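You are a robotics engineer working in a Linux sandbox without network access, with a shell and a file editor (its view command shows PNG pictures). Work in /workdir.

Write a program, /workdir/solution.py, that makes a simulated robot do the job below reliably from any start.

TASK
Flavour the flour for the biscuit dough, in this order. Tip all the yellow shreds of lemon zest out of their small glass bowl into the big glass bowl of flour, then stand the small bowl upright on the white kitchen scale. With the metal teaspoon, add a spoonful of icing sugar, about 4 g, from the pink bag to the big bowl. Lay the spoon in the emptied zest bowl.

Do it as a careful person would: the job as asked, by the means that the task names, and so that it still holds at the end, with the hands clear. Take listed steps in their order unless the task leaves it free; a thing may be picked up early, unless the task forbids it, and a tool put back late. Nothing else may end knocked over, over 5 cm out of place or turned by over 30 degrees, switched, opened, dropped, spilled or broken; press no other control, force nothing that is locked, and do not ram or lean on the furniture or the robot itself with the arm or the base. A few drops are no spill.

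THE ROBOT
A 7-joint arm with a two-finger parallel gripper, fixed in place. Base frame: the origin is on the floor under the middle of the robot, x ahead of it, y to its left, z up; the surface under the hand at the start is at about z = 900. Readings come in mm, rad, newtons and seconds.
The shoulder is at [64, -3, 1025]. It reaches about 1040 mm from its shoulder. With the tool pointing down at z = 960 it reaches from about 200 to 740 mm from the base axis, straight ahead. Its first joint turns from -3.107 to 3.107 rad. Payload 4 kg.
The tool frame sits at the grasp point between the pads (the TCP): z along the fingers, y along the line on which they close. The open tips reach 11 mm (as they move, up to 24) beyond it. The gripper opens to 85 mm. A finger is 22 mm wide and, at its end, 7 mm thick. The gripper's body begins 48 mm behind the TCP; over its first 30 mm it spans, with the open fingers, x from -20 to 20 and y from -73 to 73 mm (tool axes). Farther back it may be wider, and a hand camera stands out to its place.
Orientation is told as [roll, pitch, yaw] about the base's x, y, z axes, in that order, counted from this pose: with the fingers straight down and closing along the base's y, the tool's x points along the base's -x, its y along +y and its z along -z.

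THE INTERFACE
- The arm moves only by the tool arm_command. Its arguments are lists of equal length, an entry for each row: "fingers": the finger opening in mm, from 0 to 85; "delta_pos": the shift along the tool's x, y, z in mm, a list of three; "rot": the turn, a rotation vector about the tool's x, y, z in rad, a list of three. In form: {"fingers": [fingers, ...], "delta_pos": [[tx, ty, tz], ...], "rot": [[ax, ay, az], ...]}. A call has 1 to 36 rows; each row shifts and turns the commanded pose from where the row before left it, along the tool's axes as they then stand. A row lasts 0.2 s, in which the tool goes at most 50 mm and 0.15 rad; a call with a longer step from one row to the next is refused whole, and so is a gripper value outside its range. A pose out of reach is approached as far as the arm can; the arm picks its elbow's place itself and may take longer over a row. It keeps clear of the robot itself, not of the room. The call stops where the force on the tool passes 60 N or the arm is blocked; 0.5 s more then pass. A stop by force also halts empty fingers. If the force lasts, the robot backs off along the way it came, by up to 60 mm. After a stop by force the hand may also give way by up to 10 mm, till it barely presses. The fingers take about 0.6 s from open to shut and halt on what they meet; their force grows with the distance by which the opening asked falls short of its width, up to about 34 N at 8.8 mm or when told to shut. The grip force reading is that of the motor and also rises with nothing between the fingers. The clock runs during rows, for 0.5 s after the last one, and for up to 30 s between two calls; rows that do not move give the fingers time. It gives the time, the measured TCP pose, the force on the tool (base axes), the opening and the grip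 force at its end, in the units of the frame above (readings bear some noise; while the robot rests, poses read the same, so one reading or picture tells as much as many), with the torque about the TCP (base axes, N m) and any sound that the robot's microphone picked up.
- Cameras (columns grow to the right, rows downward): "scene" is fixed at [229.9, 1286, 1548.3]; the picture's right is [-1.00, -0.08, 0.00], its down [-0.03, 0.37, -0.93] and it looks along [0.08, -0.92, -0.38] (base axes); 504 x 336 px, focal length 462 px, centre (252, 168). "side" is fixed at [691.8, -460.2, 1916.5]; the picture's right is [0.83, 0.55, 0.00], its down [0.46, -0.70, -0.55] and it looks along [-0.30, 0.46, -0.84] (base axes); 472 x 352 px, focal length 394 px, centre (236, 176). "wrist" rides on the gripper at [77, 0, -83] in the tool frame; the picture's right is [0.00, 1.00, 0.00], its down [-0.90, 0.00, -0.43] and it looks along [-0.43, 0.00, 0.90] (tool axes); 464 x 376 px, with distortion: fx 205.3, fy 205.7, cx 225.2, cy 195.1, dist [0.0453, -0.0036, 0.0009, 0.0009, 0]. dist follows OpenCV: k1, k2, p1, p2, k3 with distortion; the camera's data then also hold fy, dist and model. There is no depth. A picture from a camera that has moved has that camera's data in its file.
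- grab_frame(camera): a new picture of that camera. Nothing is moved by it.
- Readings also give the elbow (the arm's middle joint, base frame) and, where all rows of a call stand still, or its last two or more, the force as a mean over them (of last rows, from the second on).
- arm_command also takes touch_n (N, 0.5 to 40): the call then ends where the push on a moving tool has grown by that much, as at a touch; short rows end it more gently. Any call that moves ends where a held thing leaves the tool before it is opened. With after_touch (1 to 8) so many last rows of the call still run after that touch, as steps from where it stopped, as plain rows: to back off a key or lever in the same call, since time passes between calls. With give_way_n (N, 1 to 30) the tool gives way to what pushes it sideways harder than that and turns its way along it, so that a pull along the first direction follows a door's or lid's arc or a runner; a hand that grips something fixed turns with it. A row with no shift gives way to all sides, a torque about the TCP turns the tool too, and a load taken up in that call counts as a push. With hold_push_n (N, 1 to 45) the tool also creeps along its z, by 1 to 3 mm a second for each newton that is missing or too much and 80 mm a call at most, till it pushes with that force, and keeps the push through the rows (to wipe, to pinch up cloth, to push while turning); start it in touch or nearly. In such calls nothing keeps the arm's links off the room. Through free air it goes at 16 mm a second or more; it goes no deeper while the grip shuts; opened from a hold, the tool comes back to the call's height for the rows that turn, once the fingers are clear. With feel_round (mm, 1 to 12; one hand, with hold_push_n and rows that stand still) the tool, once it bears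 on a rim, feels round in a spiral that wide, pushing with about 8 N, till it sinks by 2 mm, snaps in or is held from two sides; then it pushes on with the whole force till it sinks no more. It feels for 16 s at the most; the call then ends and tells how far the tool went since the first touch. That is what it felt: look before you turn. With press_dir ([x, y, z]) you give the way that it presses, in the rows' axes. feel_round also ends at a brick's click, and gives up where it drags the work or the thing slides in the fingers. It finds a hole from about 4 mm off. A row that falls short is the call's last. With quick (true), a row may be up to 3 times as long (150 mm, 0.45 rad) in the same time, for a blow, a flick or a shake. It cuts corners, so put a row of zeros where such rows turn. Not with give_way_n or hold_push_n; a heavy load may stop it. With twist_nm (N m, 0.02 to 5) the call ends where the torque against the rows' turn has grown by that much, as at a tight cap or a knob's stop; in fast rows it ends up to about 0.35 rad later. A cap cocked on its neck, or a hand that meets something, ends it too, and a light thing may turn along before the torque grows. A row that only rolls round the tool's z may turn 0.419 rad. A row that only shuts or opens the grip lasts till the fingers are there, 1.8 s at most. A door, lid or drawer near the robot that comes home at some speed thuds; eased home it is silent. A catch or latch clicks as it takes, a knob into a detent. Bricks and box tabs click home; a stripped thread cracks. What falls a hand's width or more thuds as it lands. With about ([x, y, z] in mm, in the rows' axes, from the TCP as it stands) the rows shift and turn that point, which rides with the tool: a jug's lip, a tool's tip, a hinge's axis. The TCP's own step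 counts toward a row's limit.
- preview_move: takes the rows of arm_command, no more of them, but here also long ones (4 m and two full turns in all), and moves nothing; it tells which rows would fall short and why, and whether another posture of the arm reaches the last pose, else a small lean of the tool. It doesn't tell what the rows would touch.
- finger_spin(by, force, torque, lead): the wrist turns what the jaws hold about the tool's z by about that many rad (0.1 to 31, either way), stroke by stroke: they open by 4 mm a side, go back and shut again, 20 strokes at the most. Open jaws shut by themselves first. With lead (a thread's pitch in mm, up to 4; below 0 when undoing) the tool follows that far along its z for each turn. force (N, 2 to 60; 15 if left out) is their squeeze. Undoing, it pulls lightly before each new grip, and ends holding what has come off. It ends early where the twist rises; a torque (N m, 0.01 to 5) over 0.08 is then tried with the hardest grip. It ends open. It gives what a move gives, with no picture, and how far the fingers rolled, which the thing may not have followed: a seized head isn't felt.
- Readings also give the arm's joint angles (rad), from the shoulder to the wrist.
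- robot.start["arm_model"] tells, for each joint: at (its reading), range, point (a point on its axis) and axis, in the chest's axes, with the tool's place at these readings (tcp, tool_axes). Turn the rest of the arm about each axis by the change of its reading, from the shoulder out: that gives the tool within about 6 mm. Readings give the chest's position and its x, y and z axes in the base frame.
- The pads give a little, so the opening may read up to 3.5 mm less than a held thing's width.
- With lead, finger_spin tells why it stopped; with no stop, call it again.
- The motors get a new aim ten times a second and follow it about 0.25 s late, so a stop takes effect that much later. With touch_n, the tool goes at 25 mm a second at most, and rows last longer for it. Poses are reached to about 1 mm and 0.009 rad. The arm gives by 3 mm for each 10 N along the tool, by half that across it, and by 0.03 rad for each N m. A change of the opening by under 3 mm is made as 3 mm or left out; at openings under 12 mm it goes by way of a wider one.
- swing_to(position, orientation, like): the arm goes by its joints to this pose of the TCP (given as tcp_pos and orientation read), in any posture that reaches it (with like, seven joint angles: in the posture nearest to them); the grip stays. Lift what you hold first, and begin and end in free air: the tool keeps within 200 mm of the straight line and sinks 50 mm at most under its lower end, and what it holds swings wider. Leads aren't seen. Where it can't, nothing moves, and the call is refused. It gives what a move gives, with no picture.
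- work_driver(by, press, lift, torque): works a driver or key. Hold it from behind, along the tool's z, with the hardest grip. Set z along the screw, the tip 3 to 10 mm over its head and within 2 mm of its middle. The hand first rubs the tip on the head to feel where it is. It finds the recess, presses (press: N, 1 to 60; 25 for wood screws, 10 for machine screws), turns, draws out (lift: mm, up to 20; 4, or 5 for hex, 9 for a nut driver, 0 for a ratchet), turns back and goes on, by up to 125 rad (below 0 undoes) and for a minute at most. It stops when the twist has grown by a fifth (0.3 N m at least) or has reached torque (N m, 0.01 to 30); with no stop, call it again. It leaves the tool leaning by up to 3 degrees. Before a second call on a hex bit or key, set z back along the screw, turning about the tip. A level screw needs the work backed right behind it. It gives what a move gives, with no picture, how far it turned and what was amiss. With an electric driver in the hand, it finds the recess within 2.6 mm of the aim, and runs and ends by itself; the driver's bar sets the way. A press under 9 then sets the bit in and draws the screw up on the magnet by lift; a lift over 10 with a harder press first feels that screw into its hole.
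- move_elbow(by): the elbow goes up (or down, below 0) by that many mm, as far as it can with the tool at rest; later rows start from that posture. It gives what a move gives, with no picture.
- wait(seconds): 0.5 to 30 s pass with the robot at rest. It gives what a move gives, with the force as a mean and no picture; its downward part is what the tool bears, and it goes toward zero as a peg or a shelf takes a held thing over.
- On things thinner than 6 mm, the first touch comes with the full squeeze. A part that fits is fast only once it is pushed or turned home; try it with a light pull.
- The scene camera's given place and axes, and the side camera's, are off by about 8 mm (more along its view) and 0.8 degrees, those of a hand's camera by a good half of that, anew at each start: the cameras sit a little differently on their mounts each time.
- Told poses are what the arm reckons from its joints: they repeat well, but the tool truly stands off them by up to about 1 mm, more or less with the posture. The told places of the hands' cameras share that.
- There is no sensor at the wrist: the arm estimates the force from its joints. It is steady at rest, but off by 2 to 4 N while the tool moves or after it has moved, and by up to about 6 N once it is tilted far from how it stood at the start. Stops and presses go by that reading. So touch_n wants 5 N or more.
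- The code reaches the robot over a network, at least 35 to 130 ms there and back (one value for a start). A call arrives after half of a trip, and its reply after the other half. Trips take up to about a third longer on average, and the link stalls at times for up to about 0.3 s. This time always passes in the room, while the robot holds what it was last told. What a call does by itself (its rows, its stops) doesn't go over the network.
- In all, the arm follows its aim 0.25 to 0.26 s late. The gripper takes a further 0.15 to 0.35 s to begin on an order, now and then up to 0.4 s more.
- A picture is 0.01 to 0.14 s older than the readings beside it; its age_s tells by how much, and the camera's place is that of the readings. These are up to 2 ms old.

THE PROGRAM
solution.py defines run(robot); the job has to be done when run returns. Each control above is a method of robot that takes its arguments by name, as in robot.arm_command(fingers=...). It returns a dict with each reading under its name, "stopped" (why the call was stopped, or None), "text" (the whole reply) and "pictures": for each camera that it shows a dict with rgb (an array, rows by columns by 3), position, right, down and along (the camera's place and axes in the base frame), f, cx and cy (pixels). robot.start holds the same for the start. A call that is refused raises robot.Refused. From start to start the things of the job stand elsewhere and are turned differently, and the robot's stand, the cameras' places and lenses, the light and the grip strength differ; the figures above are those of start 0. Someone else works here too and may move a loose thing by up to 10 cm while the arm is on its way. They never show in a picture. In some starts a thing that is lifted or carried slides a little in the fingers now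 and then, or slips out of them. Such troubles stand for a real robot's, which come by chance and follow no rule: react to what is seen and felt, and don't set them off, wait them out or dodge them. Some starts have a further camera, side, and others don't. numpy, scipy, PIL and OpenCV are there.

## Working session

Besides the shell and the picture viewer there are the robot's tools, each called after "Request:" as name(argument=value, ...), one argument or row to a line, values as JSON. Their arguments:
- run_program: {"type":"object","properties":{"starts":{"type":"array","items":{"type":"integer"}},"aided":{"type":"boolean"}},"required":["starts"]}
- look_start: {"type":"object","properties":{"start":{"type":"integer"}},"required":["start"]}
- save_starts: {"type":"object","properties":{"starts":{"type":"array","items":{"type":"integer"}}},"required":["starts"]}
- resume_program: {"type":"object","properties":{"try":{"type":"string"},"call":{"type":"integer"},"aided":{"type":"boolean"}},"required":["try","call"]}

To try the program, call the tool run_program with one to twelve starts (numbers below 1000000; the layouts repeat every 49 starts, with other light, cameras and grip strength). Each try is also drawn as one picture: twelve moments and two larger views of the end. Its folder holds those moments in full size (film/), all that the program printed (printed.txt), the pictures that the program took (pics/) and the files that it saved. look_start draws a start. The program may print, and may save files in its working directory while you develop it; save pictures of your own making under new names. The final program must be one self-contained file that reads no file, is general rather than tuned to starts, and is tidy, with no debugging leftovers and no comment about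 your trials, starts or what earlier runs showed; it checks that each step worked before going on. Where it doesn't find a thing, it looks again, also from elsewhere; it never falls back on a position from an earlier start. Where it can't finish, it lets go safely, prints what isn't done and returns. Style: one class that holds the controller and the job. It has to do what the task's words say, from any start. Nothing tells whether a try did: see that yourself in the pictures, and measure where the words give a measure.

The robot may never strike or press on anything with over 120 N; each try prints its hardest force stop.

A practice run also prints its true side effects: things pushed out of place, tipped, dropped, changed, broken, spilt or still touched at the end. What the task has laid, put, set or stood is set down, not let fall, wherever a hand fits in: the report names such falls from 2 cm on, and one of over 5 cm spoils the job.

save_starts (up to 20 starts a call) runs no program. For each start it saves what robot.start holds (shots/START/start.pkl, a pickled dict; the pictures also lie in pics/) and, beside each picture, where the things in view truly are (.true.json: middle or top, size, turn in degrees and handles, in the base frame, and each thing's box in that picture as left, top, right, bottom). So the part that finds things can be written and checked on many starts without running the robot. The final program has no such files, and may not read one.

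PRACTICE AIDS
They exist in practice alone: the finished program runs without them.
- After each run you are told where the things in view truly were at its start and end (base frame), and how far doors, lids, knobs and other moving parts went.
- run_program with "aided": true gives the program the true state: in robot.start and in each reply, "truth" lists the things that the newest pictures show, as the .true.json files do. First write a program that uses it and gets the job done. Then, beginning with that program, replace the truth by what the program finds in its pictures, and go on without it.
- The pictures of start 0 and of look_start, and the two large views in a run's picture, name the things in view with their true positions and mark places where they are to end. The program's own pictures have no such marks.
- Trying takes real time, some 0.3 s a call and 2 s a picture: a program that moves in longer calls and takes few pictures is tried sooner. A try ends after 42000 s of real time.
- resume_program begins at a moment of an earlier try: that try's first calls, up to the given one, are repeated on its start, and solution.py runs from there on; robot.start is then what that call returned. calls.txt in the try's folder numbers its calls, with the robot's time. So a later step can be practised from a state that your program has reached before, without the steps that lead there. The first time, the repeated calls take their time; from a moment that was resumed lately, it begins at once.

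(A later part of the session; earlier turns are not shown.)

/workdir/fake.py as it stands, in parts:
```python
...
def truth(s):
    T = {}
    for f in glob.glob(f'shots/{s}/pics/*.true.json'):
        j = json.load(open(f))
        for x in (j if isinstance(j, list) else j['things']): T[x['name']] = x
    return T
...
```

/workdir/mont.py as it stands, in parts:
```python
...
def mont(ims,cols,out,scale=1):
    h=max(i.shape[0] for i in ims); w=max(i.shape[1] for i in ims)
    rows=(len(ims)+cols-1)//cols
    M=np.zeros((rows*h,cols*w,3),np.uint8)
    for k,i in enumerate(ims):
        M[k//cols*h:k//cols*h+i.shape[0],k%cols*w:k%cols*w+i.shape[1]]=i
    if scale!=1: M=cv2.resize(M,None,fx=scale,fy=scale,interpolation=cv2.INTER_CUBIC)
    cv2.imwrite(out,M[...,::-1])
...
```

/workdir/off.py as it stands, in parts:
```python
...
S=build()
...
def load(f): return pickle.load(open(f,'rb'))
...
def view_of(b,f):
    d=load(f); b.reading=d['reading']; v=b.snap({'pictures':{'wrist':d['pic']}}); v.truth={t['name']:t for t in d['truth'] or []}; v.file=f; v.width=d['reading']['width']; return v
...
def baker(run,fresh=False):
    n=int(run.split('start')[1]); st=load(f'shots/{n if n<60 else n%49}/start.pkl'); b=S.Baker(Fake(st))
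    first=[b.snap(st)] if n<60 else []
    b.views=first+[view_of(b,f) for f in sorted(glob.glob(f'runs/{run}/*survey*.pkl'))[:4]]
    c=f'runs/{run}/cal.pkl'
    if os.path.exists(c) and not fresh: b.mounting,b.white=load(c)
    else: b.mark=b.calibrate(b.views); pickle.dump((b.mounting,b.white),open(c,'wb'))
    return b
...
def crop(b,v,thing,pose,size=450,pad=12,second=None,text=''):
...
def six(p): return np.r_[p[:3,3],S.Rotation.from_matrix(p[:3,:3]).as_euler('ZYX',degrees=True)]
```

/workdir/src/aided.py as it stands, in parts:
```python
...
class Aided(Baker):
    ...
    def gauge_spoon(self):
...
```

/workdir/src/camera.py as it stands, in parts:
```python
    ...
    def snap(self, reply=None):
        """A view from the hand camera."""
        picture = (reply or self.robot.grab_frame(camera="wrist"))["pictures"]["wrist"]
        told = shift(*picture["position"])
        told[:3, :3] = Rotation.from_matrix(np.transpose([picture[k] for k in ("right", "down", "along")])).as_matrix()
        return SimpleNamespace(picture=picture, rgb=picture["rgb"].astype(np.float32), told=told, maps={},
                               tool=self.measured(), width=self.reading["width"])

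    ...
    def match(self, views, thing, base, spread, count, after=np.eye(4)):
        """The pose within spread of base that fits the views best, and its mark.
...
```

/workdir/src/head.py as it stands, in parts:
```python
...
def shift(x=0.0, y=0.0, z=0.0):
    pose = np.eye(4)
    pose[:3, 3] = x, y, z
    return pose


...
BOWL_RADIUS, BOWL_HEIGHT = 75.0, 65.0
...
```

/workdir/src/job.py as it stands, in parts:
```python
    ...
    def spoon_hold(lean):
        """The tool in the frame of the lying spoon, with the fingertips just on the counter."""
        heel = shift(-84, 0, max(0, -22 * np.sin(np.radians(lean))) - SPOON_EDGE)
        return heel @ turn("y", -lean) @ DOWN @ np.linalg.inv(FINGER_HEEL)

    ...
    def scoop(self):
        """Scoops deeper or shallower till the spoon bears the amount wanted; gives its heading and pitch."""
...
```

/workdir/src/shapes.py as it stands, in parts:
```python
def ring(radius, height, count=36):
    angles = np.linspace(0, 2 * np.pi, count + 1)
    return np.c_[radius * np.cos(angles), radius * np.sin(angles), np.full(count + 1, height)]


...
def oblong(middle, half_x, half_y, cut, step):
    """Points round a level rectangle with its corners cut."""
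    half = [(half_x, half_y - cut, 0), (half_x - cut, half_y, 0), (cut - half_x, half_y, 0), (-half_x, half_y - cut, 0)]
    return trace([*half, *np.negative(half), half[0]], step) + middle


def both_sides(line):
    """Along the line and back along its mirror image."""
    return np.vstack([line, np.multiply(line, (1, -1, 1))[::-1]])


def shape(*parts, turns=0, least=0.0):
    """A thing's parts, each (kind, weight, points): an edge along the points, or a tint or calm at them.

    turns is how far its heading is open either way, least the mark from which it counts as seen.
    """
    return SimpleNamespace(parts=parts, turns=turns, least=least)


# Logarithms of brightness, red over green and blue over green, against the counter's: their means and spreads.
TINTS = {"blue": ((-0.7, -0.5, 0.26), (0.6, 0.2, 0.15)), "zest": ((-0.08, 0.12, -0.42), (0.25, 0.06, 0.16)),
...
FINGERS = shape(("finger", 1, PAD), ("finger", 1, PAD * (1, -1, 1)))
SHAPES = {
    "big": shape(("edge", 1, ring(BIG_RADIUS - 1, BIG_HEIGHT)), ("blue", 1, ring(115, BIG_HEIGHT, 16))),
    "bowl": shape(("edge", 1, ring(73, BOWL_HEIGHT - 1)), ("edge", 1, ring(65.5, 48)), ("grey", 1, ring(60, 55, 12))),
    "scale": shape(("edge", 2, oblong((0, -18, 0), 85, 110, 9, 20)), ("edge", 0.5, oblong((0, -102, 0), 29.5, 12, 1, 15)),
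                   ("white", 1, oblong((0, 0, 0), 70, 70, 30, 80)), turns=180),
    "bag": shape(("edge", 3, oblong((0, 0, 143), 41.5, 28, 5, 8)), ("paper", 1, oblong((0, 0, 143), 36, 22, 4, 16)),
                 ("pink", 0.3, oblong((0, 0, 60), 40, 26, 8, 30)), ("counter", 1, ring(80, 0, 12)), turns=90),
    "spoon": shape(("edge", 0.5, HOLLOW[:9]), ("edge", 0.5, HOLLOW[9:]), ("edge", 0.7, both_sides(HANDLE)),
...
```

```bash
cd /workdir && cat src/aided.py mk.py off.py t/ev.py t/gl.py; ls runs | tr '\n' ' '
```

```text
# ================= development only =================
import pickle, inspect, time
NAMES = dict(big='glass mixing bowl', bowl='zest bowl', scale='kitchen scale pan', spoon='teaspoon', bag='bag of icing sugar')
class Spy:
    def __init__(s, robot):
        s.r = robot; s.start = robot.start; s.Refused = robot.Refused; s.truth = {}; s.n = 0; s.log = open('log.txt', 'w'); s.tag = ''; s.note(robot.start)
    def note(s, r):
        for t in r.get('truth') or []: s.truth[t['name']] = t
    def who(s):
        return '/'.join(f.function for f in inspect.stack()[2:8][::-1] if f.function not in ('run', '<module>', 'work', '_run_code', '_run_module_code', 'run_path', 'call'))
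    def __getattr__(s, k):
        def call(**kw):
            s.n += 1
            try: r = getattr(s.r, k)(**kw)
            except s.Refused as e:
                print(s.n, k, 'REFUSED', e, np.round(kw.get('like', 0), 2), s.who()); raise
            s.note(r)
            if k != 'grab_frame':
                s.last = r
                print(file=s.log, *(s.n, k[:5], 't%.0f' % r['t'], np.round(r['tcp_pos']), 'F', r['contact_force'], 'w', r['width'], 'q', np.round(r['joint angles'], 2), ('like ' + str(np.round(kw['like'], 2))) if 'like' in kw and np.abs(np.array(kw['like']) - r['joint angles']).max() > 0.2 else '', (r['stopped'] or '')[:60], r.get('sound', ''), s.who()), flush=True)
            else:
                name = '%03d_%s' % (s.n, s.who().replace('/snap', '').replace('/', '.') + ('=' + s.tag if s.tag else ''))
                pickle.dump(dict(pic=r['pictures'][kw['camera']], truth=r.get('truth'), reading={k: v for k, v in s.last.items() if k not in ('truth', 'pictures')}), open(name + '.pkl', 'wb'))
            return r
        return call
def true_pose(t, name):
    if name == 'scale': return stand(*t['top'], t['yaw'])
    if name == 'spoon': return stand(*t['centre'][:2], COUNTER + SPOON_EDGE, t['yaw']) @ shift(47)
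    return stand(*t['centre'][:2], t['foot_top_z'][0] if name == 'bowl' else COUNTER, t['yaw'])
class Aided(Baker):
    def snap(self):
        self.views.append(0)
        return self.robot.grab_frame(camera='wrist')
    def true(self, name): return true_pose(self.robot.truth[NAMES[name]], name)
    def survey(self):
        self.look_from(430, 380, 1310, [60]); self.look_from(560, 60, 1330, [0]); self.look_from(430, -260, 1330, [-60])
        for n in NAMES: setattr(self, n, self.true(n))
    def locate(self, name):
        self.robot.tag = name
        if self.opening != 85: self.fingers(85)
        for _ in range(2):
            old = getattr(self, name)
            x, y, z = old[:3, 3]
            k = min(1, 680 / np.hypot(x, y))
            self.look_from(x * k, y * k, dict(bowl=1190, scale=1190, spoon=1170, bag=1250, big=1300)[name])
            setattr(self, name, self.true(name))
            if apart(old, self.true(name))[0] < 50: break
        self.robot.tag = ''
        if name == 'spoon' and self.robot.truth['teaspoon']['tilt']: print('spoon tilt', self.robot.truth['teaspoon']['tilt'])
    def recheck(self, name):
        self.robot.tag = name; self.snap(); self.robot.tag = ''
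        old = getattr(self, name); setattr(self, name, self.true(name))
        d = np.linalg.norm((old - getattr(self, name))[:2, 3])
        if d > 3: print('MOVED', name, d, self.robot.truth[NAMES[name]])
        return d
    def confirm(self, name, tol):
        if self.recheck(name) > tol: raise RuntimeError(name + ' has moved')
    def gauge_spoon(self):
        self.snap()
        t = self.robot.truth['teaspoon']; c = np.array(t['centre']); h = np.array(t['handles'][0])
        S = self.measured() @ np.linalg.inv(self.spoon_grip) @ shift(-47, 0, -3.5)
        d = np.linalg.inv(S) @ [*c, 1]
        tilt = np.degrees(np.arccos(S[2, 2]))
        if np.linalg.norm(d[:3]) > 4:
            S = S @ shift(*d[:3]) @ turn('y', t['tilt'] - tilt if tilt > 12 else 0) @ shift(47, 0, 3.5)
            self.spoon_grip = np.linalg.inv(S) @ self.measured()
            print('SLID', d[:3].round(1), t['tilt'] - tilt, 'w', self.reading['width'])
    def weigh(self, a, b): return 4.0
    def zest_left(self, v): return False
    def spoon_in_bowl(self, v): return True
def run(robot):
    Aided(Spy(robot)).work()
import sys,os
def source(*extra):
    r=lambda p: open(f'/workdir/src/{p}.py').read() if os.path.exists(f'/workdir/src/{p}.py') else ''
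    return r('head').replace('#SHAPES\n',r('shapes'))+''.join(r(p) for p in ('arm','camera','finders','job')+extra)
if __name__=='__main__': open('/workdir/solution.py','w').write(source(*sys.argv[1:]))
"""offline harness"""
import pickle,glob,os,sys,time,types,numpy as np,cv2
from mont import mont
def build(parts=('head','arm','camera','finders','job')):
    import mk; src=mk.source()
    m=types.ModuleType('sol'); m.DEBUG=False; m.EDGE=0.07; exec(compile(src,'sol','exec'),m.__dict__); return m
S=build()
NAMES = dict(big='glass mixing bowl', bowl='zest bowl', scale='kitchen scale pan', spoon='teaspoon', bag='bag of icing sugar')
def load(f): return pickle.load(open(f,'rb'))
def true_pose(t, name):
    if name == 'scale': return S.stand(*t['top'], t['yaw'])
    if name == 'spoon': return S.stand(*t['centre'][:2], 900 + S.SPOON_EDGE, t['yaw']) @ S.shift(47)
    return S.stand(*t['centre'][:2], t['foot_top_z'][0] if name == 'bowl' else 900, t['yaw'])
class Fake:
    Refused=RuntimeError
    def __init__(s,start): s.start=start
def view_of(b,f):
    d=load(f); b.reading=d['reading']; v=b.snap({'pictures':{'wrist':d['pic']}}); v.truth={t['name']:t for t in d['truth'] or []}; v.file=f; v.width=d['reading']['width']; return v
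def true(v,name): return true_pose(v.truth[NAMES[name]],name) if NAMES[name] in v.truth else None
def baker(run,fresh=False):
    n=int(run.split('start')[1]); st=load(f'shots/{n if n<60 else n%49}/start.pkl'); b=S.Baker(Fake(st))
    first=[b.snap(st)] if n<60 else []
    b.views=first+[view_of(b,f) for f in sorted(glob.glob(f'runs/{run}/*survey*.pkl'))[:4]]
    c=f'runs/{run}/cal.pkl'
    if os.path.exists(c) and not fresh: b.mounting,b.white=load(c)
    else: b.mark=b.calibrate(b.views); pickle.dump((b.mounting,b.white),open(c,'wb'))
    return b
RUNS=sorted(os.path.basename(d) for d in glob.glob('runs/*') if glob.glob(d+'/*survey*.pkl'))

def crop(b,v,thing,pose,size=450,pad=12,second=None,text=''):
    u,w=b.pixels(v,np.vstack([p for _,_,p in thing.parts]),pose); c=np.array([(u.min()+u.max())/2,(w.min()+w.max())/2]); h=max(np.ptp(u),np.ptp(w))/2+pad
    k=size/(2*h); M=np.array([[k,0,size/2-k*c[0]],[0,k,size/2-k*c[1]]]); im=cv2.warpAffine(np.uint8(v.rgb),M,(size,size),flags=cv2.INTER_CUBIC)
    for ps,col in ((second,(0,255,255)),(pose,(255,0,0))):
        if ps is None: continue
        for kind,_,pts in thing.parts:
            u,w=b.pixels(v,pts,ps); P=np.int32(np.round(np.c_[u,w,np.ones(len(u))]@M.T))
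            for p in P:
                if kind in('edge','finger'): cv2.circle(im,tuple(map(int,p)),1,col,-1)
                elif ps is pose: cv2.circle(im,tuple(map(int,p)),1,(0,255,0),-1)
    cv2.putText(im,v.file.split('/')[1][4:]+' '+os.path.basename(v.file)[:3]+' '+text,(5,15),0,0.45,(255,255,0),1)
    return im
def six(p): return np.r_[p[:3,3],S.Rotation.from_matrix(p[:3,:3]).as_euler('ZYX',degrees=True)]
import sys; sys.path.insert(0,'.')
from off import *
from multiprocessing import Pool
np.set_printoptions(suppress=True,linewidth=200)
name=sys.argv[1]; th=S.SHAPES[name]
S.EDGE=float(os.environ.get('EDGE',0.07))
def err(p,t):
    d=(np.linalg.inv(t)@p); h=S.heading_of(d)
    h=0 if not th.turns else (h+th.turns)%(2*th.turns)-th.turns
    return np.r_[(d[:2,3] if th.turns else (p-t)[:2,3]),h]
def one(f):
    b=baker(f.split('/')[1]); v=view_of(b,f); t=true(v,name)
    if t is None: return
    tl=v.truth[NAMES[name]].get('tilt',0)
    if 20<tl<170: return
    u,w=b.pixels(v,t[:3,3][None])
    if not (0<u<464 and 0<w<376): return
    base=S.stand(*(t[:3,3]+np.r_[np.random.default_rng(len(f)).uniform(-70,70,2),0]))
    p,m=b.match([v],th,base,(130,130,0,th.turns,0,0),30000 if th.turns else 4000)
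    e=err(p,t); bad=np.hypot(*e[:2])>LIM or abs(e[2])>5
    return f,e,m,b.rate(v,th,t[None],1)[0],tl,crop(b,v,th,p,second=t,text='%.2f'%m) if bad else None
LIM=float(os.environ.get('LIM',5))
fs=[f for pat in sys.argv[2:] for f in sorted(glob.glob('runs/'+pat+'.pkl'))]
cv2.setNumThreads(1)
with Pool(2) as P: R=[r for r in P.map(one,fs) if r]
for key in ('locate','recheck'):
    G=[r for r in R if key in r[0] and r[5] is None]
    if G:
        e=np.array([r[1] for r in G]); print(key,len(G),'mean',e.mean(0).round(1),'sd',e.std(0).round(1),'marks',np.percentile([r[2] for r in G],(0,10,50,100)).round(2))
B=[r for r in R if r[5] is not None]
for f,e,m,mt,tl,_ in B[:24]: print(f[9:20],f[-22:-4],e.round(1),'%.2f true %.2f tilt %d'%(m,mt,tl))
if B: mont([r[5] for r in B][:16],4,'v/m.png')
"""true mark vs best false mark, in survey views (global) and locate views"""
import sys; sys.path.insert(0,'.')
from off import *
from multiprocessing import Pool
np.set_printoptions(suppress=True,linewidth=200)
name=sys.argv[1]; th=S.SHAPES[name]
S.EDGE=float(os.environ.get('EDGE',0.07))
Z=dict(scale=918,spoon=910.5).get(name,900); MID=np.array([-47 if name=='spoon' else 0,0,0,1])
N={0:20000,90:60000,180:150000}[th.turns]
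def err(p,t):
    d=(np.linalg.inv(t)@p); h=S.heading_of(d)
    h=0 if not th.turns else (h+th.turns)%(2*th.turns)-th.turns
    return np.r_[(d[:2,3] if th.turns else (p-t)[:2,3]),h]
def one(r):
    b=baker(r); t=[true(v,name) for v in b.views[1:] if true(v,name) is not None][0]
    rate=b.rate; T=[];F=[]
    for v in b.views[1:]:
        b.rate=rate
        p,m=b.match([v],th,S.stand(525,75,Z),(375,675,0,th.turns,0,0),N); T.append((m,p,v))
        b.rate=lambda v,th,P,bl: rate(v,th,P,bl)*(np.linalg.norm((P@MID-t@MID)[:,:2],axis=1)>70)
        p,m=b.match([v],th,S.stand(525,75,Z),(375,675,0,th.turns,0,0),N); F.append((m,p,v))
    m,p,v=max(T,key=lambda x:x[0]); mf,pf,vf=max(F,key=lambda x:x[0]); e=err(p,t)
    parts=lambda v,p:[rate(v,S.shape(q),p[None],1)[0] for q in th.parts]
    return r,e,m,mf,crop(b,v,th,p,300,second=t,text='%.2f'%m),crop(b,vf,th,pf,300,text='F %.2f'%mf),parts(v,p),parts(vf,pf)
cv2.setNumThreads(1); t0=time.time()
with Pool(2) as P: R=P.map(one,RUNS)
print(name,'true',np.percentile([r[2] for r in R],(0,10,50,100)).round(2),'false',np.percentile([r[3] for r in R],(0,50,90,100)).round(2),'%.0fs'%(time.time()-t0))
e=np.array([r[1] for r in R]); print('  err',np.percentile(np.hypot(e[:,0],e[:,1]),(50,90,100)).round(1))
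for r in R:
    if np.hypot(*r[1][:2])>12 or abs(r[1][2])>10 or r[2]-r[3]<0.04: print('  ',r[0],r[1].round(1),round(r[2],2),round(r[3],2))
R.sort(key=lambda r:r[2]-r[3]); mont([r[4] for r in R[:6]]+[r[5] for r in R[:6]],6,f'v/g_{name}.png')

for k in (6,7):
    for q in (10,50,90): print('TF'[k-6],q,np.percentile([r[k] for r in R],q,axis=0).round(2))
004_start0 005_start10 006_start0 007_start0 008_start0 009_start0 010_start0 011_start0 012_start0 013_start0 014_start0 015_start0 016_start0 017_start0 018_start1 018_start2 018_start3 018_start4 019_start11 019_start5 019_start6 019_start7 019_start8 019_start9 020_start13 020_start15 020_start19 020_start25 020_start26 020_start28 021_start34 021_start35 021_start37 021_start38 021_start39 021_start40 021_start46 021_start47 022_start34 023_start28 
```

View /workdir/start0/pics/000_side.png

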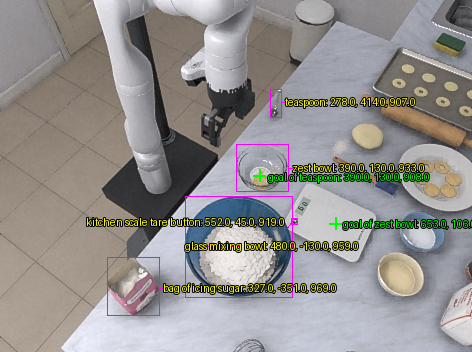

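```bash
cd /workdir && cat mont.py && ls runs/020_start13 | head -60 && python - <<'E'
import sys; sys.path.insert(0,'.')
from off import *
ims=[]
for r in ('020_start13','020_start19','021_start37'):
    b=baker(r)
    for v in b.views[:4]: ims.append(np.uint8(v.rgb))
mont(ims,4,'v/m.png')
E
```

```text
import pickle,sys,cv2,numpy as np
def mont(ims,cols,out,scale=1):
    h=max(i.shape[0] for i in ims); w=max(i.shape[1] for i in ims)
    rows=(len(ims)+cols-1)//cols
    M=np.zeros((rows*h,cols*w,3),np.uint8)
    for k,i in enumerate(ims):
        M[k//cols*h:k//cols*h+i.shape[0],k%cols*w:k%cols*w+i.shape[1]]=i
    if scale!=1: M=cv2.resize(M,None,fx=scale,fy=scale,interpolation=cv2.INTER_CUBIC)
    cv2.imwrite(out,M[...,::-1])
if __name__=='__main__':
    cam=sys.argv[1]; ss=[int(x) for x in sys.argv[3:]]
    ims=[]
    for s in ss:
        d=pickle.load(open(f'shots/{s}/start.pkl','rb'))
        i=d['pictures'][cam]['rgb'].copy()
        cv2.putText(i,str(s),(5,20),0,0.7,(255,255,0),2)
        ims.append(i)
    mont(ims,int(sys.argv[2]),'v/m.png')
002_survey.look_from.pkl
004_survey.look_from.pkl
006_survey.look_from.pkl
008_tip_zest.locate.look_from=big.pkl
011_tip_zest.locate.look_from=scale.pkl
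015_tip_zest.take_bowl.locate.look_from=bowl.pkl
021_tip_zest.take_bowl.confirm.recheck=bowl.pkl
024_tip_zest.take_bowl.confirm.recheck=bowl.pkl
029_tip_zest.recheck=big.pkl
035_stand_bowl.recheck=scale.pkl
044_stand_bowl.locate.look_from=bowl.pkl
047_add_sugar.locate.look_from=big.pkl
049_add_sugar.locate.look_from=bag.pkl
053_add_sugar.take_spoon.locate.look_from=spoon.pkl
058_add_sugar.take_spoon.confirm.recheck=spoon.pkl
062_add_sugar.take_spoon.confirm.recheck=spoon.pkl
065_add_sugar.take_spoon.gauge_spoon.pkl
070_add_sugar.scoop.confirm.recheck=bag.pkl
071_add_sugar.scoop.gauge_spoon.pkl
073_add_sugar.scoop.pkl
078_add_sugar.scoop.pkl
080_add_sugar.recheck=big.pkl
084_add_sugar.pkl
088_lay_spoon.extra.scoop.confirm.recheck=bag.pkl
089_lay_spoon.extra.scoop.gauge_spoon.pkl
091_lay_spoon.extra.scoop.pkl
096_lay_spoon.extra.scoop.pkl
105_lay_spoon.extra.lcd.look_from=lcd.pkl
108_lay_spoon.extra.scoop.confirm.recheck=bag.pkl
109_lay_spoon.extra.scoop.gauge_spoon.pkl
111_lay_spoon.extra.scoop.pkl
116_lay_spoon.extra.scoop.pkl
125_lay_spoon.extra.lcd.look_from=lcd.pkl
128_lay_spoon.extra.scoop.confirm.recheck=bag.pkl
129_lay_spoon.extra.scoop.gauge_spoon.pkl
131_lay_spoon.extra.scoop.pkl
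136_lay_spoon.extra.scoop.pkl
145_lay_spoon.extra.lcd.look_from=lcd.pkl
149_lay_spoon.lay_spoon.confirm.recheck=bowl.pkl
150_lay_spoon.lay_spoon.gauge_spoon.pkl
160_lay_spoon.lay_spoon.locate.look_from=bowl.pkl
cal.pkl
calls.txt
film
film.png
log.txt
mount.npy
pics
printed.txt
solution.py
```

View /workdir/v/m.png

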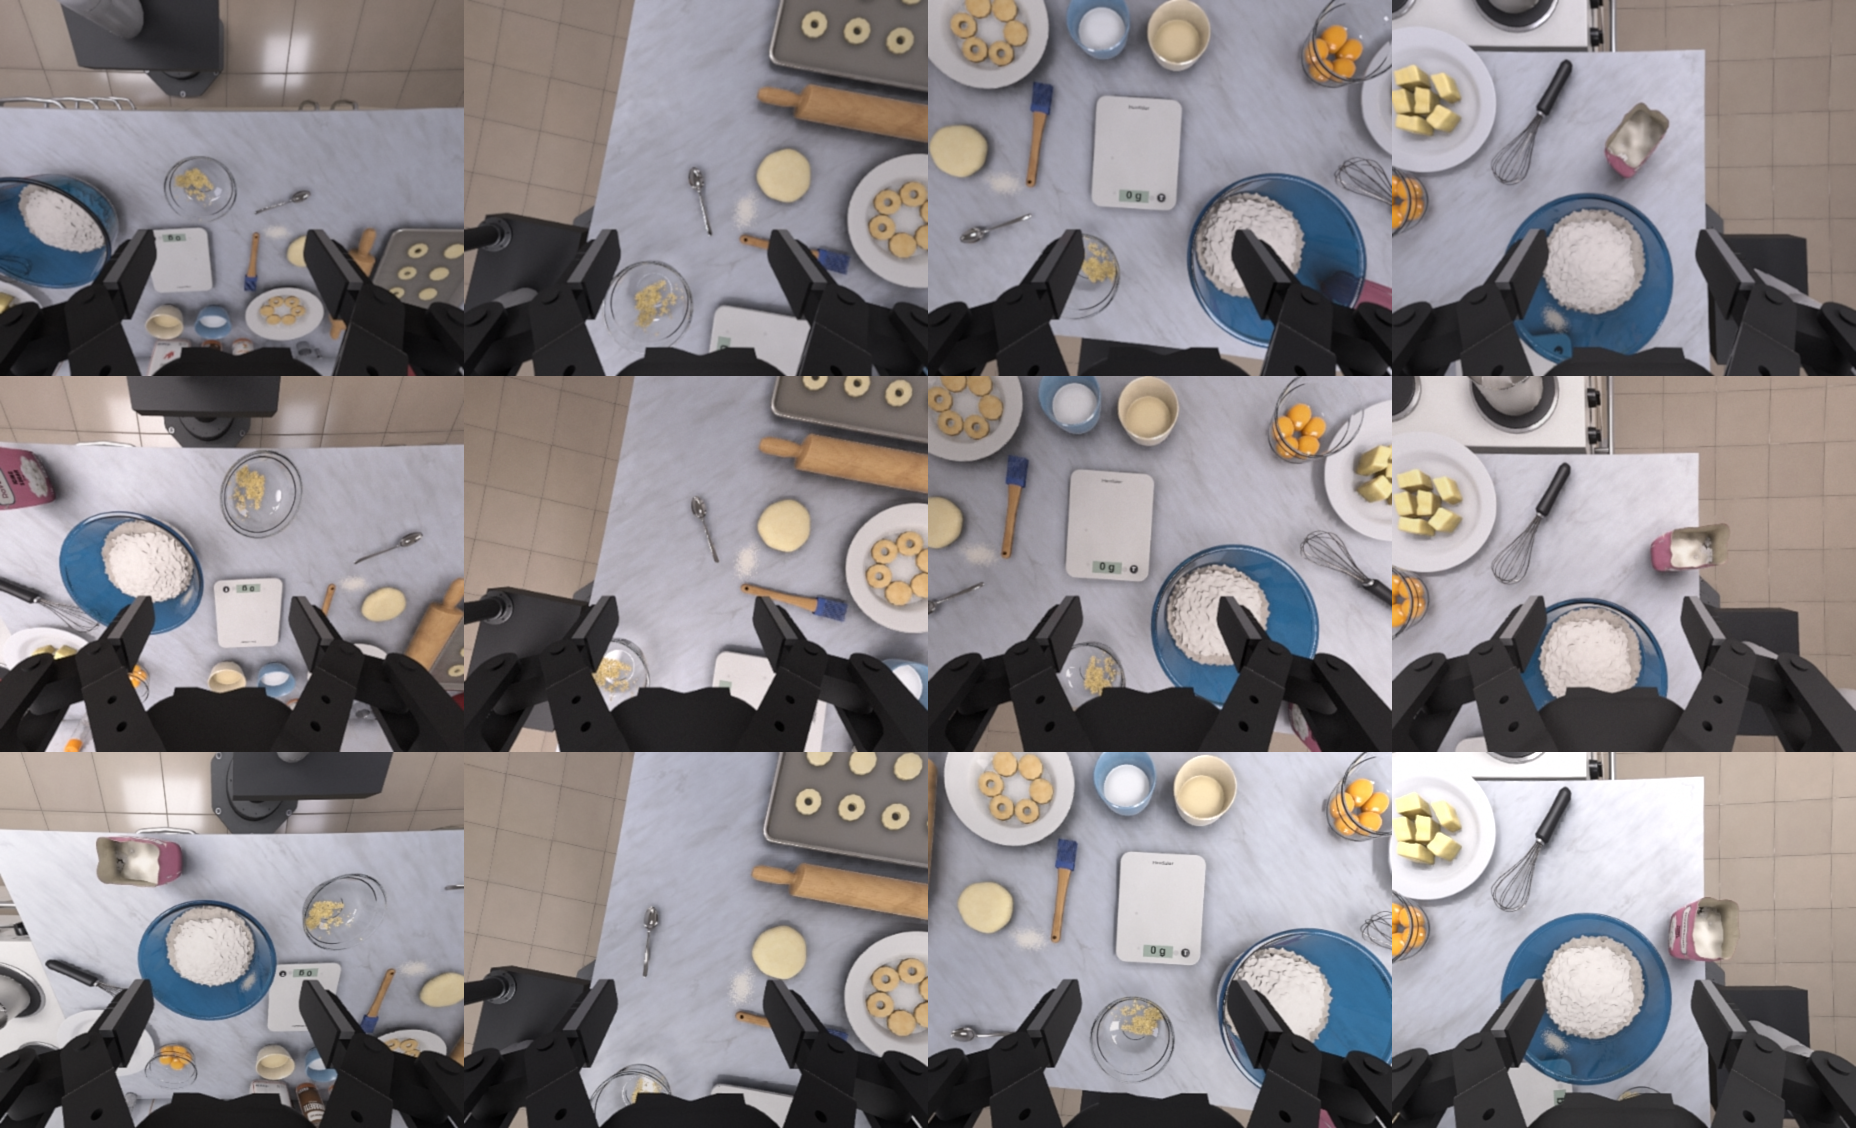

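```bash
cd /workdir && export OMP_NUM_THREADS=1 OPENBLAS_NUM_THREADS=1 && python - <<'E'
import re
s=open('src/shapes.py').read()
s=s.replace('''SHAPES = {
''','''MOUTH = oblong((0, 0, 143), 41.5, 28, 5, 8)
BOWL = ("edge", 1, ring(73, BOWL_HEIGHT - 1)), ("edge", 1, ring(65.5, 48)), ("grey", 1, ring(60, 55, 12))
SHAPES = {
''')
s=s.replace('''    "bowl": shape(("edge", 1, ring(73, BOWL_HEIGHT - 1)), ("edge", 1, ring(65.5, 48)), ("grey", 1, ring(60, 55, 12))),
''','''    "bowl": shape(*BOWL),
    "zest": shape(*BOWL, ("zest", 1, np.vstack([ring(10, 10, 6), ring(22, 10, 12), ring(34, 12, 18)]))),
''')
s=s.replace('''shape(("edge", 3, oblong((0, 0, 143), 41.5, 28, 5, 8)), ("paper", 1, oblong((0, 0, 143), 36, 22, 4, 16)),
                 ("pink", 0.3, oblong((0, 0, 60), 40, 26, 8, 30)), ("counter", 1, ring(80, 0, 12)), turns=90),''',
'''shape(*(("edge", 0.75, MOUTH[a:b]) for a, b in ((0, 11), (10, 18), (17, 28), (27, 35))),
                 ("paper", 1, oblong((0, 0, 143), 36, 22, 4, 16)),
                 ("pink", 1, oblong((0, 0, 50), 44, 30, 8, 20)), ("counter", 1, ring(80, 0, 12)), turns=90),''')
s=s.replace('# Logarithms','EDGE = 0.07                                 # the slope of brightness that counts as half an edge\n# Logarithms')
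open('src/shapes.py','w').write(s)
s=open('off.py').read()
s=s.replace("NAMES = dict(big=","NAMES = dict(zest='zest bowl', big=").replace("v.truth={t['name']","v.truth={t['name']").replace("first=[b.snap(st)] if n<60 else []","first=[b.snap(st)] if n<60 else []\n    for v in first: v.file='runs/'+run+'/000'")
open('off.py','w').write(s)
s=open('t/gl.py').read()
s=s.replace("for v in b.views[1:]:\n        b.rate","for v in b.views:\n        b.rate")
open('t/gl.py','w').write(s)
E
python -c "
from off import *
print(S.MOUTH.round(0)[:,:2].tolist())"; python t/gl.py bag; python t/gl.py zest
```

```text
[[42.0, 23.0], [36.0, 28.0], [28.0, 28.0], [20.0, 28.0], [12.0, 28.0], [4.0, 28.0], [-4.0, 28.0], [-12.0, 28.0], [-20.0, 28.0], [-28.0, 28.0], [-36.0, 28.0], [-42.0, 23.0], [-42.0, 15.0], [-42.0, 8.0], [-42.0, 0.0], [-42.0, -8.0], [-42.0, -15.0], [-42.0, -23.0], [-36.0, -28.0], [-28.0, -28.0], [-20.0, -28.0], [-12.0, -28.0], [-4.0, -28.0], [4.0, -28.0], [12.0, -28.0], [20.0, -28.0], [28.0, -28.0], [36.0, -28.0], [42.0, -23.0], [42.0, -15.0], [42.0, -8.0], [42.0, 0.0], [42.0, 8.0], [42.0, 15.0], [42.0, 23.0]]
bag true [0.33 0.35 0.44 0.51] false [0.22 0.25 0.27 0.28] 35s
  err [1.8 3.9 8.3]
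   021_start38 [ -4.6  -6.9 -13.3] 0.33 0.26
T 10 [0.29 0.14 0.23 0.31 0.64 0.17 0.51]
T 50 [0.4  0.4  0.48 0.4  0.67 0.29 0.61]
T 90 [0.51 0.48 0.68 0.55 0.73 0.42 0.66]
F 10 [0.17 0.27 0.11 0.14 0.32 0.04 0.43]
F 50 [0.39 0.41 0.15 0.27 0.4  0.04 0.7 ]
F 90 [0.49 0.5  0.46 0.43 0.58 0.05 0.82]
zest true [0.39 0.44 0.5  0.59] false [0.29 0.3  0.33 0.33] 18s
  err [ 3.6  7.5 11.9]
T 10 [0.34 0.32 0.82 0.37]
T 50 [0.41 0.41 0.89 0.41]
T 90 [0.51 0.57 0.93 0.43]
F 10 [0.12 0.18 0.63 0.24]
F 50 [0.17 0.2  0.74 0.37]
F 90 [0.19 0.31 0.75 0.44]
```

```bash
cd /workdir && export OMP_NUM_THREADS=1 OPENBLAS_NUM_THREADS=1 && python t/ev.py bag '*/*=bag' ; cp v/m.png v/m_bag.png; python - <<'E'
from off import *
fs=sorted(glob.glob('runs/02[01]*/*gauge_spoon.pkl')); print(len(fs))
ims=[]
for f in fs[::3][:24]:
    d=load(f); im=np.uint8(d['pic']['rgb'])[60:300,105:345].copy(); cv2.putText(im,f.split('/')[1][4:]+' '+os.path.basename(f)[:3],(5,15),0,0.45,(255,255,0),1); ims.append(im)
mont(ims,8,'v/m.png')
E
```

```text
locate 76 mean [-0.5 -1.8  0.7] sd [0.9 1.3 0.8] marks [0.28 0.28 0.3  0.35]
recheck 35 mean [-0.5 -1.5  0.5] sd [1.1 1.2 1.6] marks [0.21 0.24 0.26 0.3 ]
start13/070 onfirm.recheck=bag [ 7.8 -1.6 -0.6] 0.24 true 0.18 tilt 0
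start13/088 onfirm.recheck=bag [ 7.6 -1.1 -0.4] 0.24 true 0.20 tilt 0
start13/108 onfirm.recheck=bag [ 7.5 -1.3 -0.3] 0.23 true 0.17 tilt 0
start13/128 onfirm.recheck=bag [ 6.7 -0.8 -0.2] 0.20 true 0.18 tilt 0
start15/069 onfirm.recheck=bag [-67.6 155.4 -77. ] 0.25 true 0.24 tilt 0
start25/088 onfirm.recheck=bag [-2.  -5.  10.7] 0.23 true 0.22 tilt 0
start40/029 onfirm.recheck=bag [ 7.8 -0.7  3.5] 0.24 true 0.16 tilt 0
65
```

View /workdir/v/m.png

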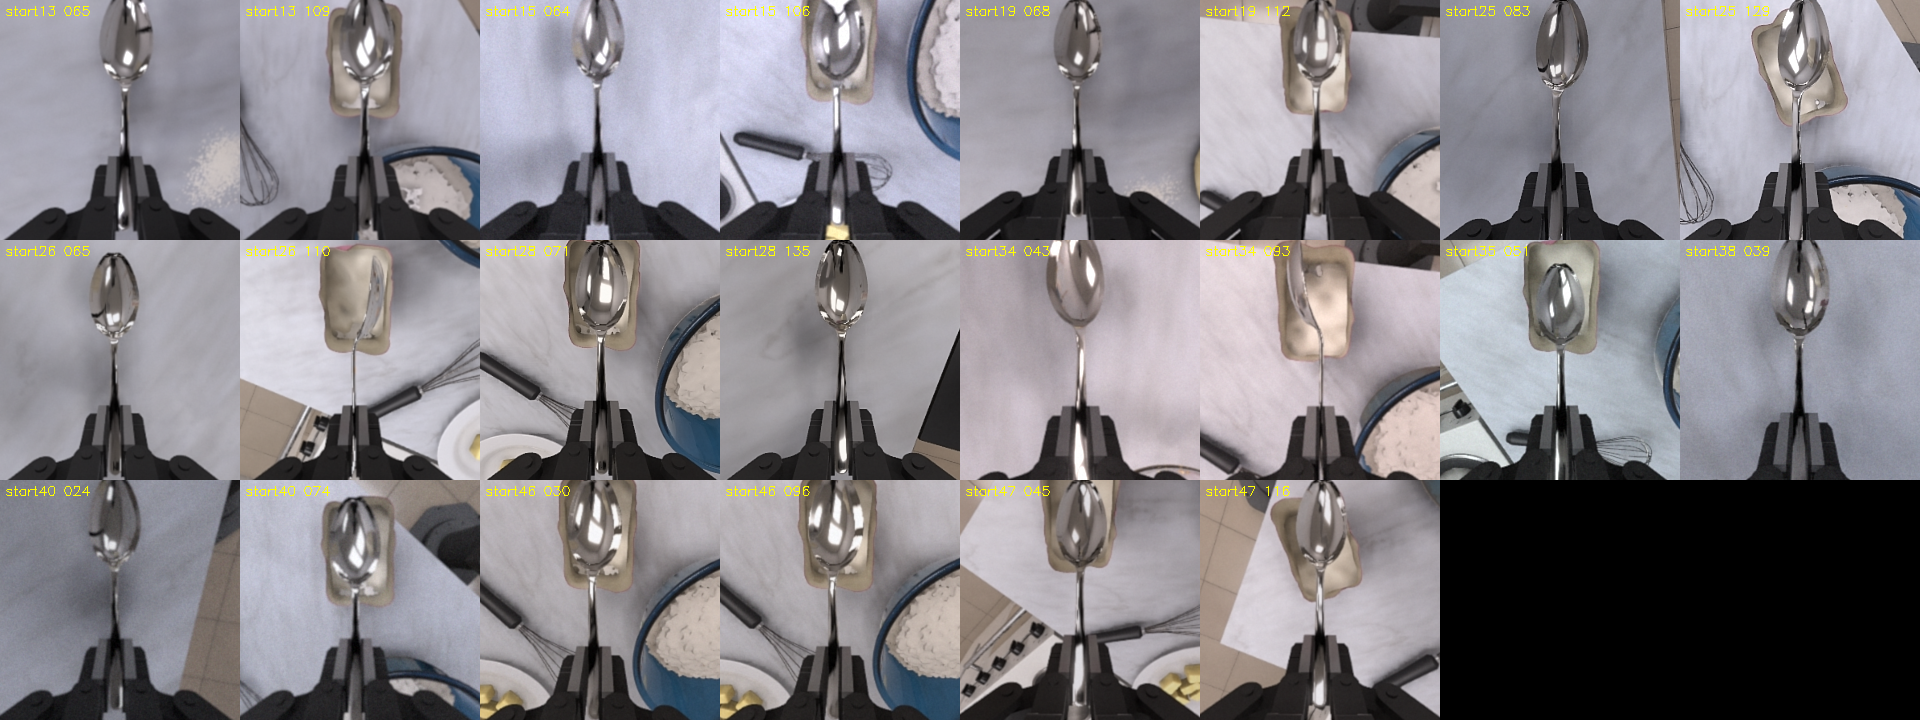

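```bash
cd /workdir && export OMP_NUM_THREADS=1 OPENBLAS_NUM_THREADS=1 && cat > t/ga.py <<'E'
import sys; sys.path.insert(0,'.')
from off import *
from multiprocessing import Pool
np.set_printoptions(suppress=True,linewidth=200)
H=S.HOLLOW
th=S.shape(("edge",1,H[:5]),("edge",1,H[4:9]),("edge",1,H[9:14]),("edge",1,H[13:]),("edge",0.5,H[[15,16,17,0,1,2]]),("edge",0.5,H[6:12]),("edge",0.5,S.both_sides(S.HANDLE[:3])))
def one(f):
    b=baker(f.split('/')[1]); v=view_of(b,f)
    if v.width<4.5 or 'teaspoon' not in v.truth: return
    t=v.truth['teaspoon']
    base=v.tool@np.linalg.inv(b.spoon_hold(15))@S.shift(-73)
    p,m=b.match([v],th,base,(25,2,5,2,20,0),6000,S.shift(73))
    d=np.linalg.inv(p)@[*t['centre'],1]
    rel=six(np.linalg.inv(base)@p@S.shift(-73))
    return f,d[:3]-(-47,0,-3.5),np.degrees(np.arccos(p[2,2]))-t['tilt'],m,rel,v.width,crop(b,v,th,p,240,text='%.2f'%m)
fs=sorted(glob.glob('runs/*/*gauge_spoon.pkl'))
cv2.setNumThreads(1)
with Pool(2) as P: R=[r for r in P.map(one,fs) if r]
e=np.array([np.r_[r[1],r[2],r[3]] for r in R]); print(len(R)); print(np.percentile(e,(0,10,50,90,100),axis=0).round(2))
R.sort(key=lambda r:-np.linalg.norm(r[1]-np.median(e[:,:3],0))-abs(r[2])/2)
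for r in R[:16]: print(r[0][5:42],r[1].round(1),round(r[2],1),round(r[3],2),r[4].round(1),r[5])
mont([r[6] for r in R[:16]],8,'v/m.png')
E
python t/ga.py
```

```text
91
[[ -7.54  -2.33 -14.95 -16.95   0.3 ]
 [ -2.95  -1.27  -3.38  -5.02   0.37]
 [ -1.18  -0.11   0.39  -0.13   0.46]
 [  0.08   1.19   3.8    3.84   0.56]
 [  5.79   2.16   5.05   8.84   0.62]]
021_start40/030_extra.scoop.gauge_spo [  5.8  -0.1 -15. ] 6.3 0.42 [ -9.6  -0.2   5.    0.  -17.4   0. ] 8.1
021_start34/043_take_spoon.gauge_spoo [-2.1  0.4  3.7] -16.9 0.37 [ 2.6 -1.3 -4.4  2.  -1.   0. ] 8.0
021_start34/049_extra.scoop.gauge_spo [-1.2  1.3  3.9] -15.3 0.42 [ 1.3 -0.5 -4.2  2.  -0.3 -0. ] 8.0
020_start25/107_lay_spoon.extra.scoop [-3.4  1.6  4.5] -9.3 0.37 [ 3.5 -1.9 -3.4 -1.6  2.6  0. ] 7.9
021_start47/138_extra.scoop.gauge_spo [-5.5 -1.2 -1.9] 8.8 0.39 [ 6.8  1.8  4.8 -1.2  9.2 -0. ] 8.5
020_start25/129_lay_spoon.extra.scoop [-2.8  0.5  2.7] -11.6 0.48 [ 2.7 -1.1 -1.5 -2.   2.6  0. ] 7.9
020_start25/083_add_sugar.take_spoon. [-2.5 -0.  -2.2] -9.3 0.42 [ 2.8 -0.6  3.9 -1.6  5.7 -0. ] 7.9
020_start26/065_add_sugar.take_spoon. [-3.6  0.5 -2. ] 7.5 0.41 [ 5.3  0.3  4.1 -1.   7.4  0. ] 8.3
021_start46/030_extra.scoop.gauge_spo [-0.8 -1.1  4.7] -5.0 0.4 [ 1.6  1.1 -4.9 -0.1 -4.  -0. ] 8.4
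020_start26/087_add_sugar.take_spoon. [-3.4  1.9 -1.7] -6.5 0.44 [ 4.8 -2.   5.  -1.   7.2  0. ] 8.1
019_start11/066_add_sugar.take_spoon. [-1.7  0.6 -3.6] 5.5 0.4 [ 2.3  0.7  5.  -0.9  5.5  0. ] 7.9
021_start39/039_take_spoon.gauge_spoo [-7.5  2.2  0.6] 0.1 0.41 [ 9.9 -2.  -1.9 -0.6 19.1 -0. ] 8.0
021_start47/039_take_spoon.gauge_spoo [-2.9  0.9 -3.4] 4.8 0.41 [ 3.2 -0.7  4.8 -0.3  4.9  0. ] 8.1
021_start35/024_take_spoon.gauge_spoo [-1.8  0.5 -4.2] 4.1 0.51 [ 1.8  0.2  5.  -0.5  4.1 -0. ] 8.4
020_start19/132_lay_spoon.extra.scoop [-0.4 -0.9  3.8] -5.6 0.49 [ 1.   0.6 -5.  -0.9 -5.3 -0. ] 8.4
019_start6/070_add_sugar.scoop.gauge_ [-0.6  0.3 -4.2] 3.4 0.42 [ 1.7 -1.1  5.   1.1  3.5  0. ] 8.3
```

View /workdir/v/m.png

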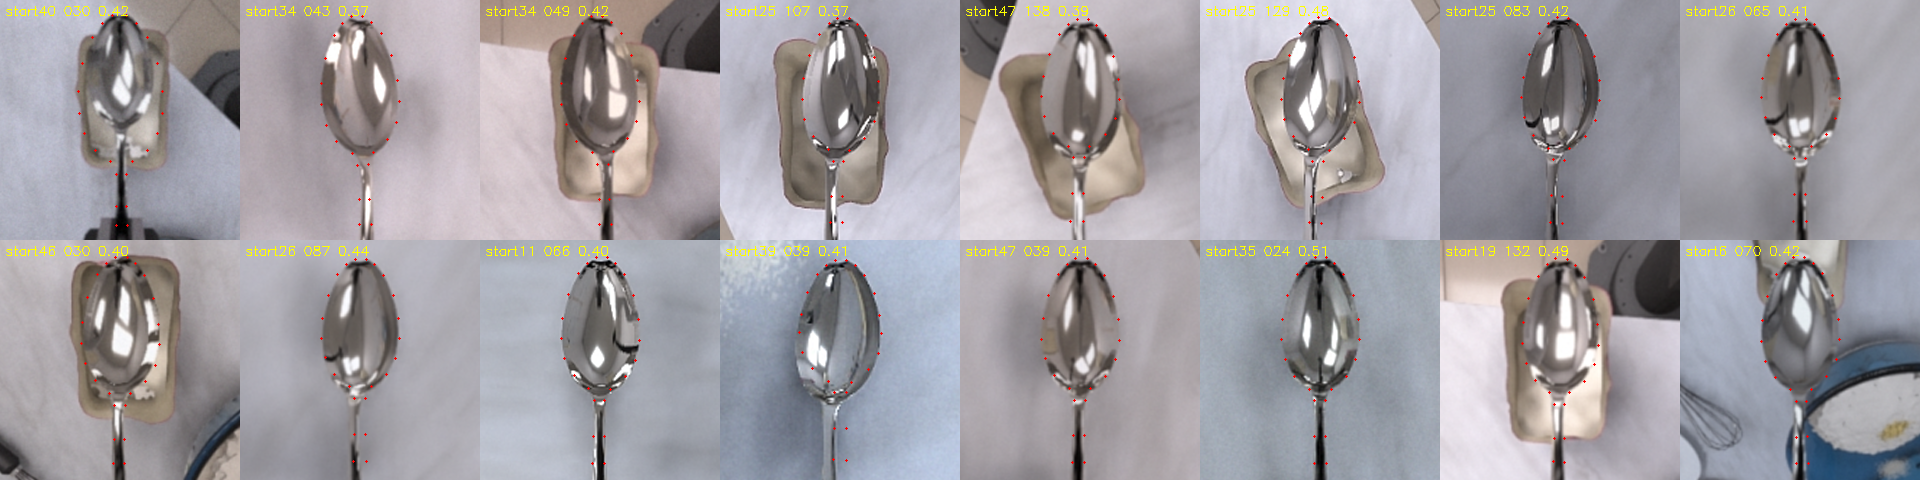

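```bash
cd /workdir && for r in 019_start5 019_start8 020_start26 020_start28 021_start37 021_start38; do echo == $r; awk '/take_spoon/{f=1} f' runs/$r/log.txt | sed -E 's/q \[[^]]*\]//; s/F \[[^]]*\]//; s/like \[[^]]*\]//' | grep -n -B4 -m2 -E " w (0|-0|1\.[01])[. ]" | cut -c1-150 | head -12; done
```

```text
== 019_start5
== 019_start8
== 020_start26
9-60 arm_c t132 [390. 397. 926.]  w 23.9   stopped in row 13: the force on the tool changed by as much   add_sugar/take_spoon/move
10-61 arm_c t132 [390. 397. 926.]  w 23.9     add_sugar/take_spoon/move
11-63 arm_c t134 [390. 397. 926.]  w 8.3     add_sugar/take_spoon/fingers/move
12-64 arm_c t137 [390. 398. 961.]  w 8.3     add_sugar/take_spoon/move
13:66 arm_c t139 [ 390.  398. 1106.]  w 0.0   stopped in row 6: the held thing left the tool; the commande  add_sugar/scoop/begin/rise/move
== 020_start28
62-131 arm_c t240 [322. 142. 926.]  w 23.5     lay_spoon/lay_spoon/take_spoon/move
63-133 arm_c t242 [321. 142. 926.]  w 8.0     lay_spoon/lay_spoon/take_spoon/fingers/move
64-134 arm_c t243 [320. 142. 962.]  w 8.0     lay_spoon/lay_spoon/take_spoon/move
65-136 arm_c t246 [ 321.  142. 1201.]  w 8.0     lay_spoon/lay_spoon/begin/rise/move
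66:137 swing t248 [ 516.  186. 1222.]  w 0.0   the held thing left the tool; the commanded pose is now the   lay_spoon/lay_spoon/begin/swing
== 021_start37
10-20 arm_c t51 [350. 336. 926.]  w 24.5     take_spoon/move
11-22 arm_c t52 [350. 336. 926.]  w 8.5     take_spoon/fingers/move
12-23 arm_c t54 [349. 336. 962.]  w 8.5     take_spoon/move
13-25 arm_c t57 [ 349.  335. 1201.]  w 8.5     extra/scoop/begin/rise/move
14:26 swing t59 [ 412.  212. 1197.]  w 0.0   the held thing left the tool; the commanded pose is now the   extra/scoop/begin/swing
== 021_start38
21-34 arm_c t74 [408. 488. 926.]  w 23.8   stopped in row 13: the force on the tool changed by as much   take_spoon/move
22-35 arm_c t74 [408. 488. 926.]  w 23.8     take_spoon/move
23-37 arm_c t76 [408. 488. 926.]  w 7.9     take_spoon/fingers/move
24-38 arm_c t78 [409. 488. 961.]  w 7.9     take_spoon/move
25:40 arm_c t79 [ 409.  487. 1047.]  w 0.0   stopped in row 4: the held thing left the tool; the commande  extra/scoop/begin/rise/move
26:41 arm_c t81 [ 409.  488. 1121.]  w 0.0     free_hand/rise/moveawk: fatal: cannot open file `runs/019_start5/log.txt' for reading: No such file or directory
awk: fatal: cannot open file `runs/019_start8/log.txt' for reading: No such file or directory
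```

```bash
cd /workdir && cat > sugdata.py <<'E'
G={'021_start35':{36:5,58:2},'021_start40':{37:3,59:4,81:3},'021_start46':{37:4,59:4,81:3,103:4,125:4},'021_start47':{51:4,75:6,99:3,123:3,145:5},'020_start13':{96:3,116:2,136:0},'020_start25':{114:1.5},'020_start28':{94:1}}
import glob,os
def pairs():
    for r,d in G.items():
        fs=sorted(glob.glob(f'runs/{r}/*scoop.pkl'))
        for n,g in d.items():
            k=[i for i,f in enumerate(fs) if int(os.path.basename(f)[:3])==n][0]
            yield r,fs[k-1],fs[k],g
E
python - <<'E'
from off import *
from sugdata import pairs
ims=[]
for r,e,l,g in sorted(pairs(),key=lambda x:x[3]):
    for f in (e,l):
        im=cv2.resize(np.uint8(load(f)['pic']['rgb'])[40:180,185:265],None,fx=2.3,fy=2.3,interpolation=cv2.INTER_CUBIC); cv2.putText(im,r[9:]+' %s g'%g,(5,15),0,0.5,(255,255,0),1); ims.append(im)
mont(ims,10,'v/m.png')
E
```

```text
(no output)
```

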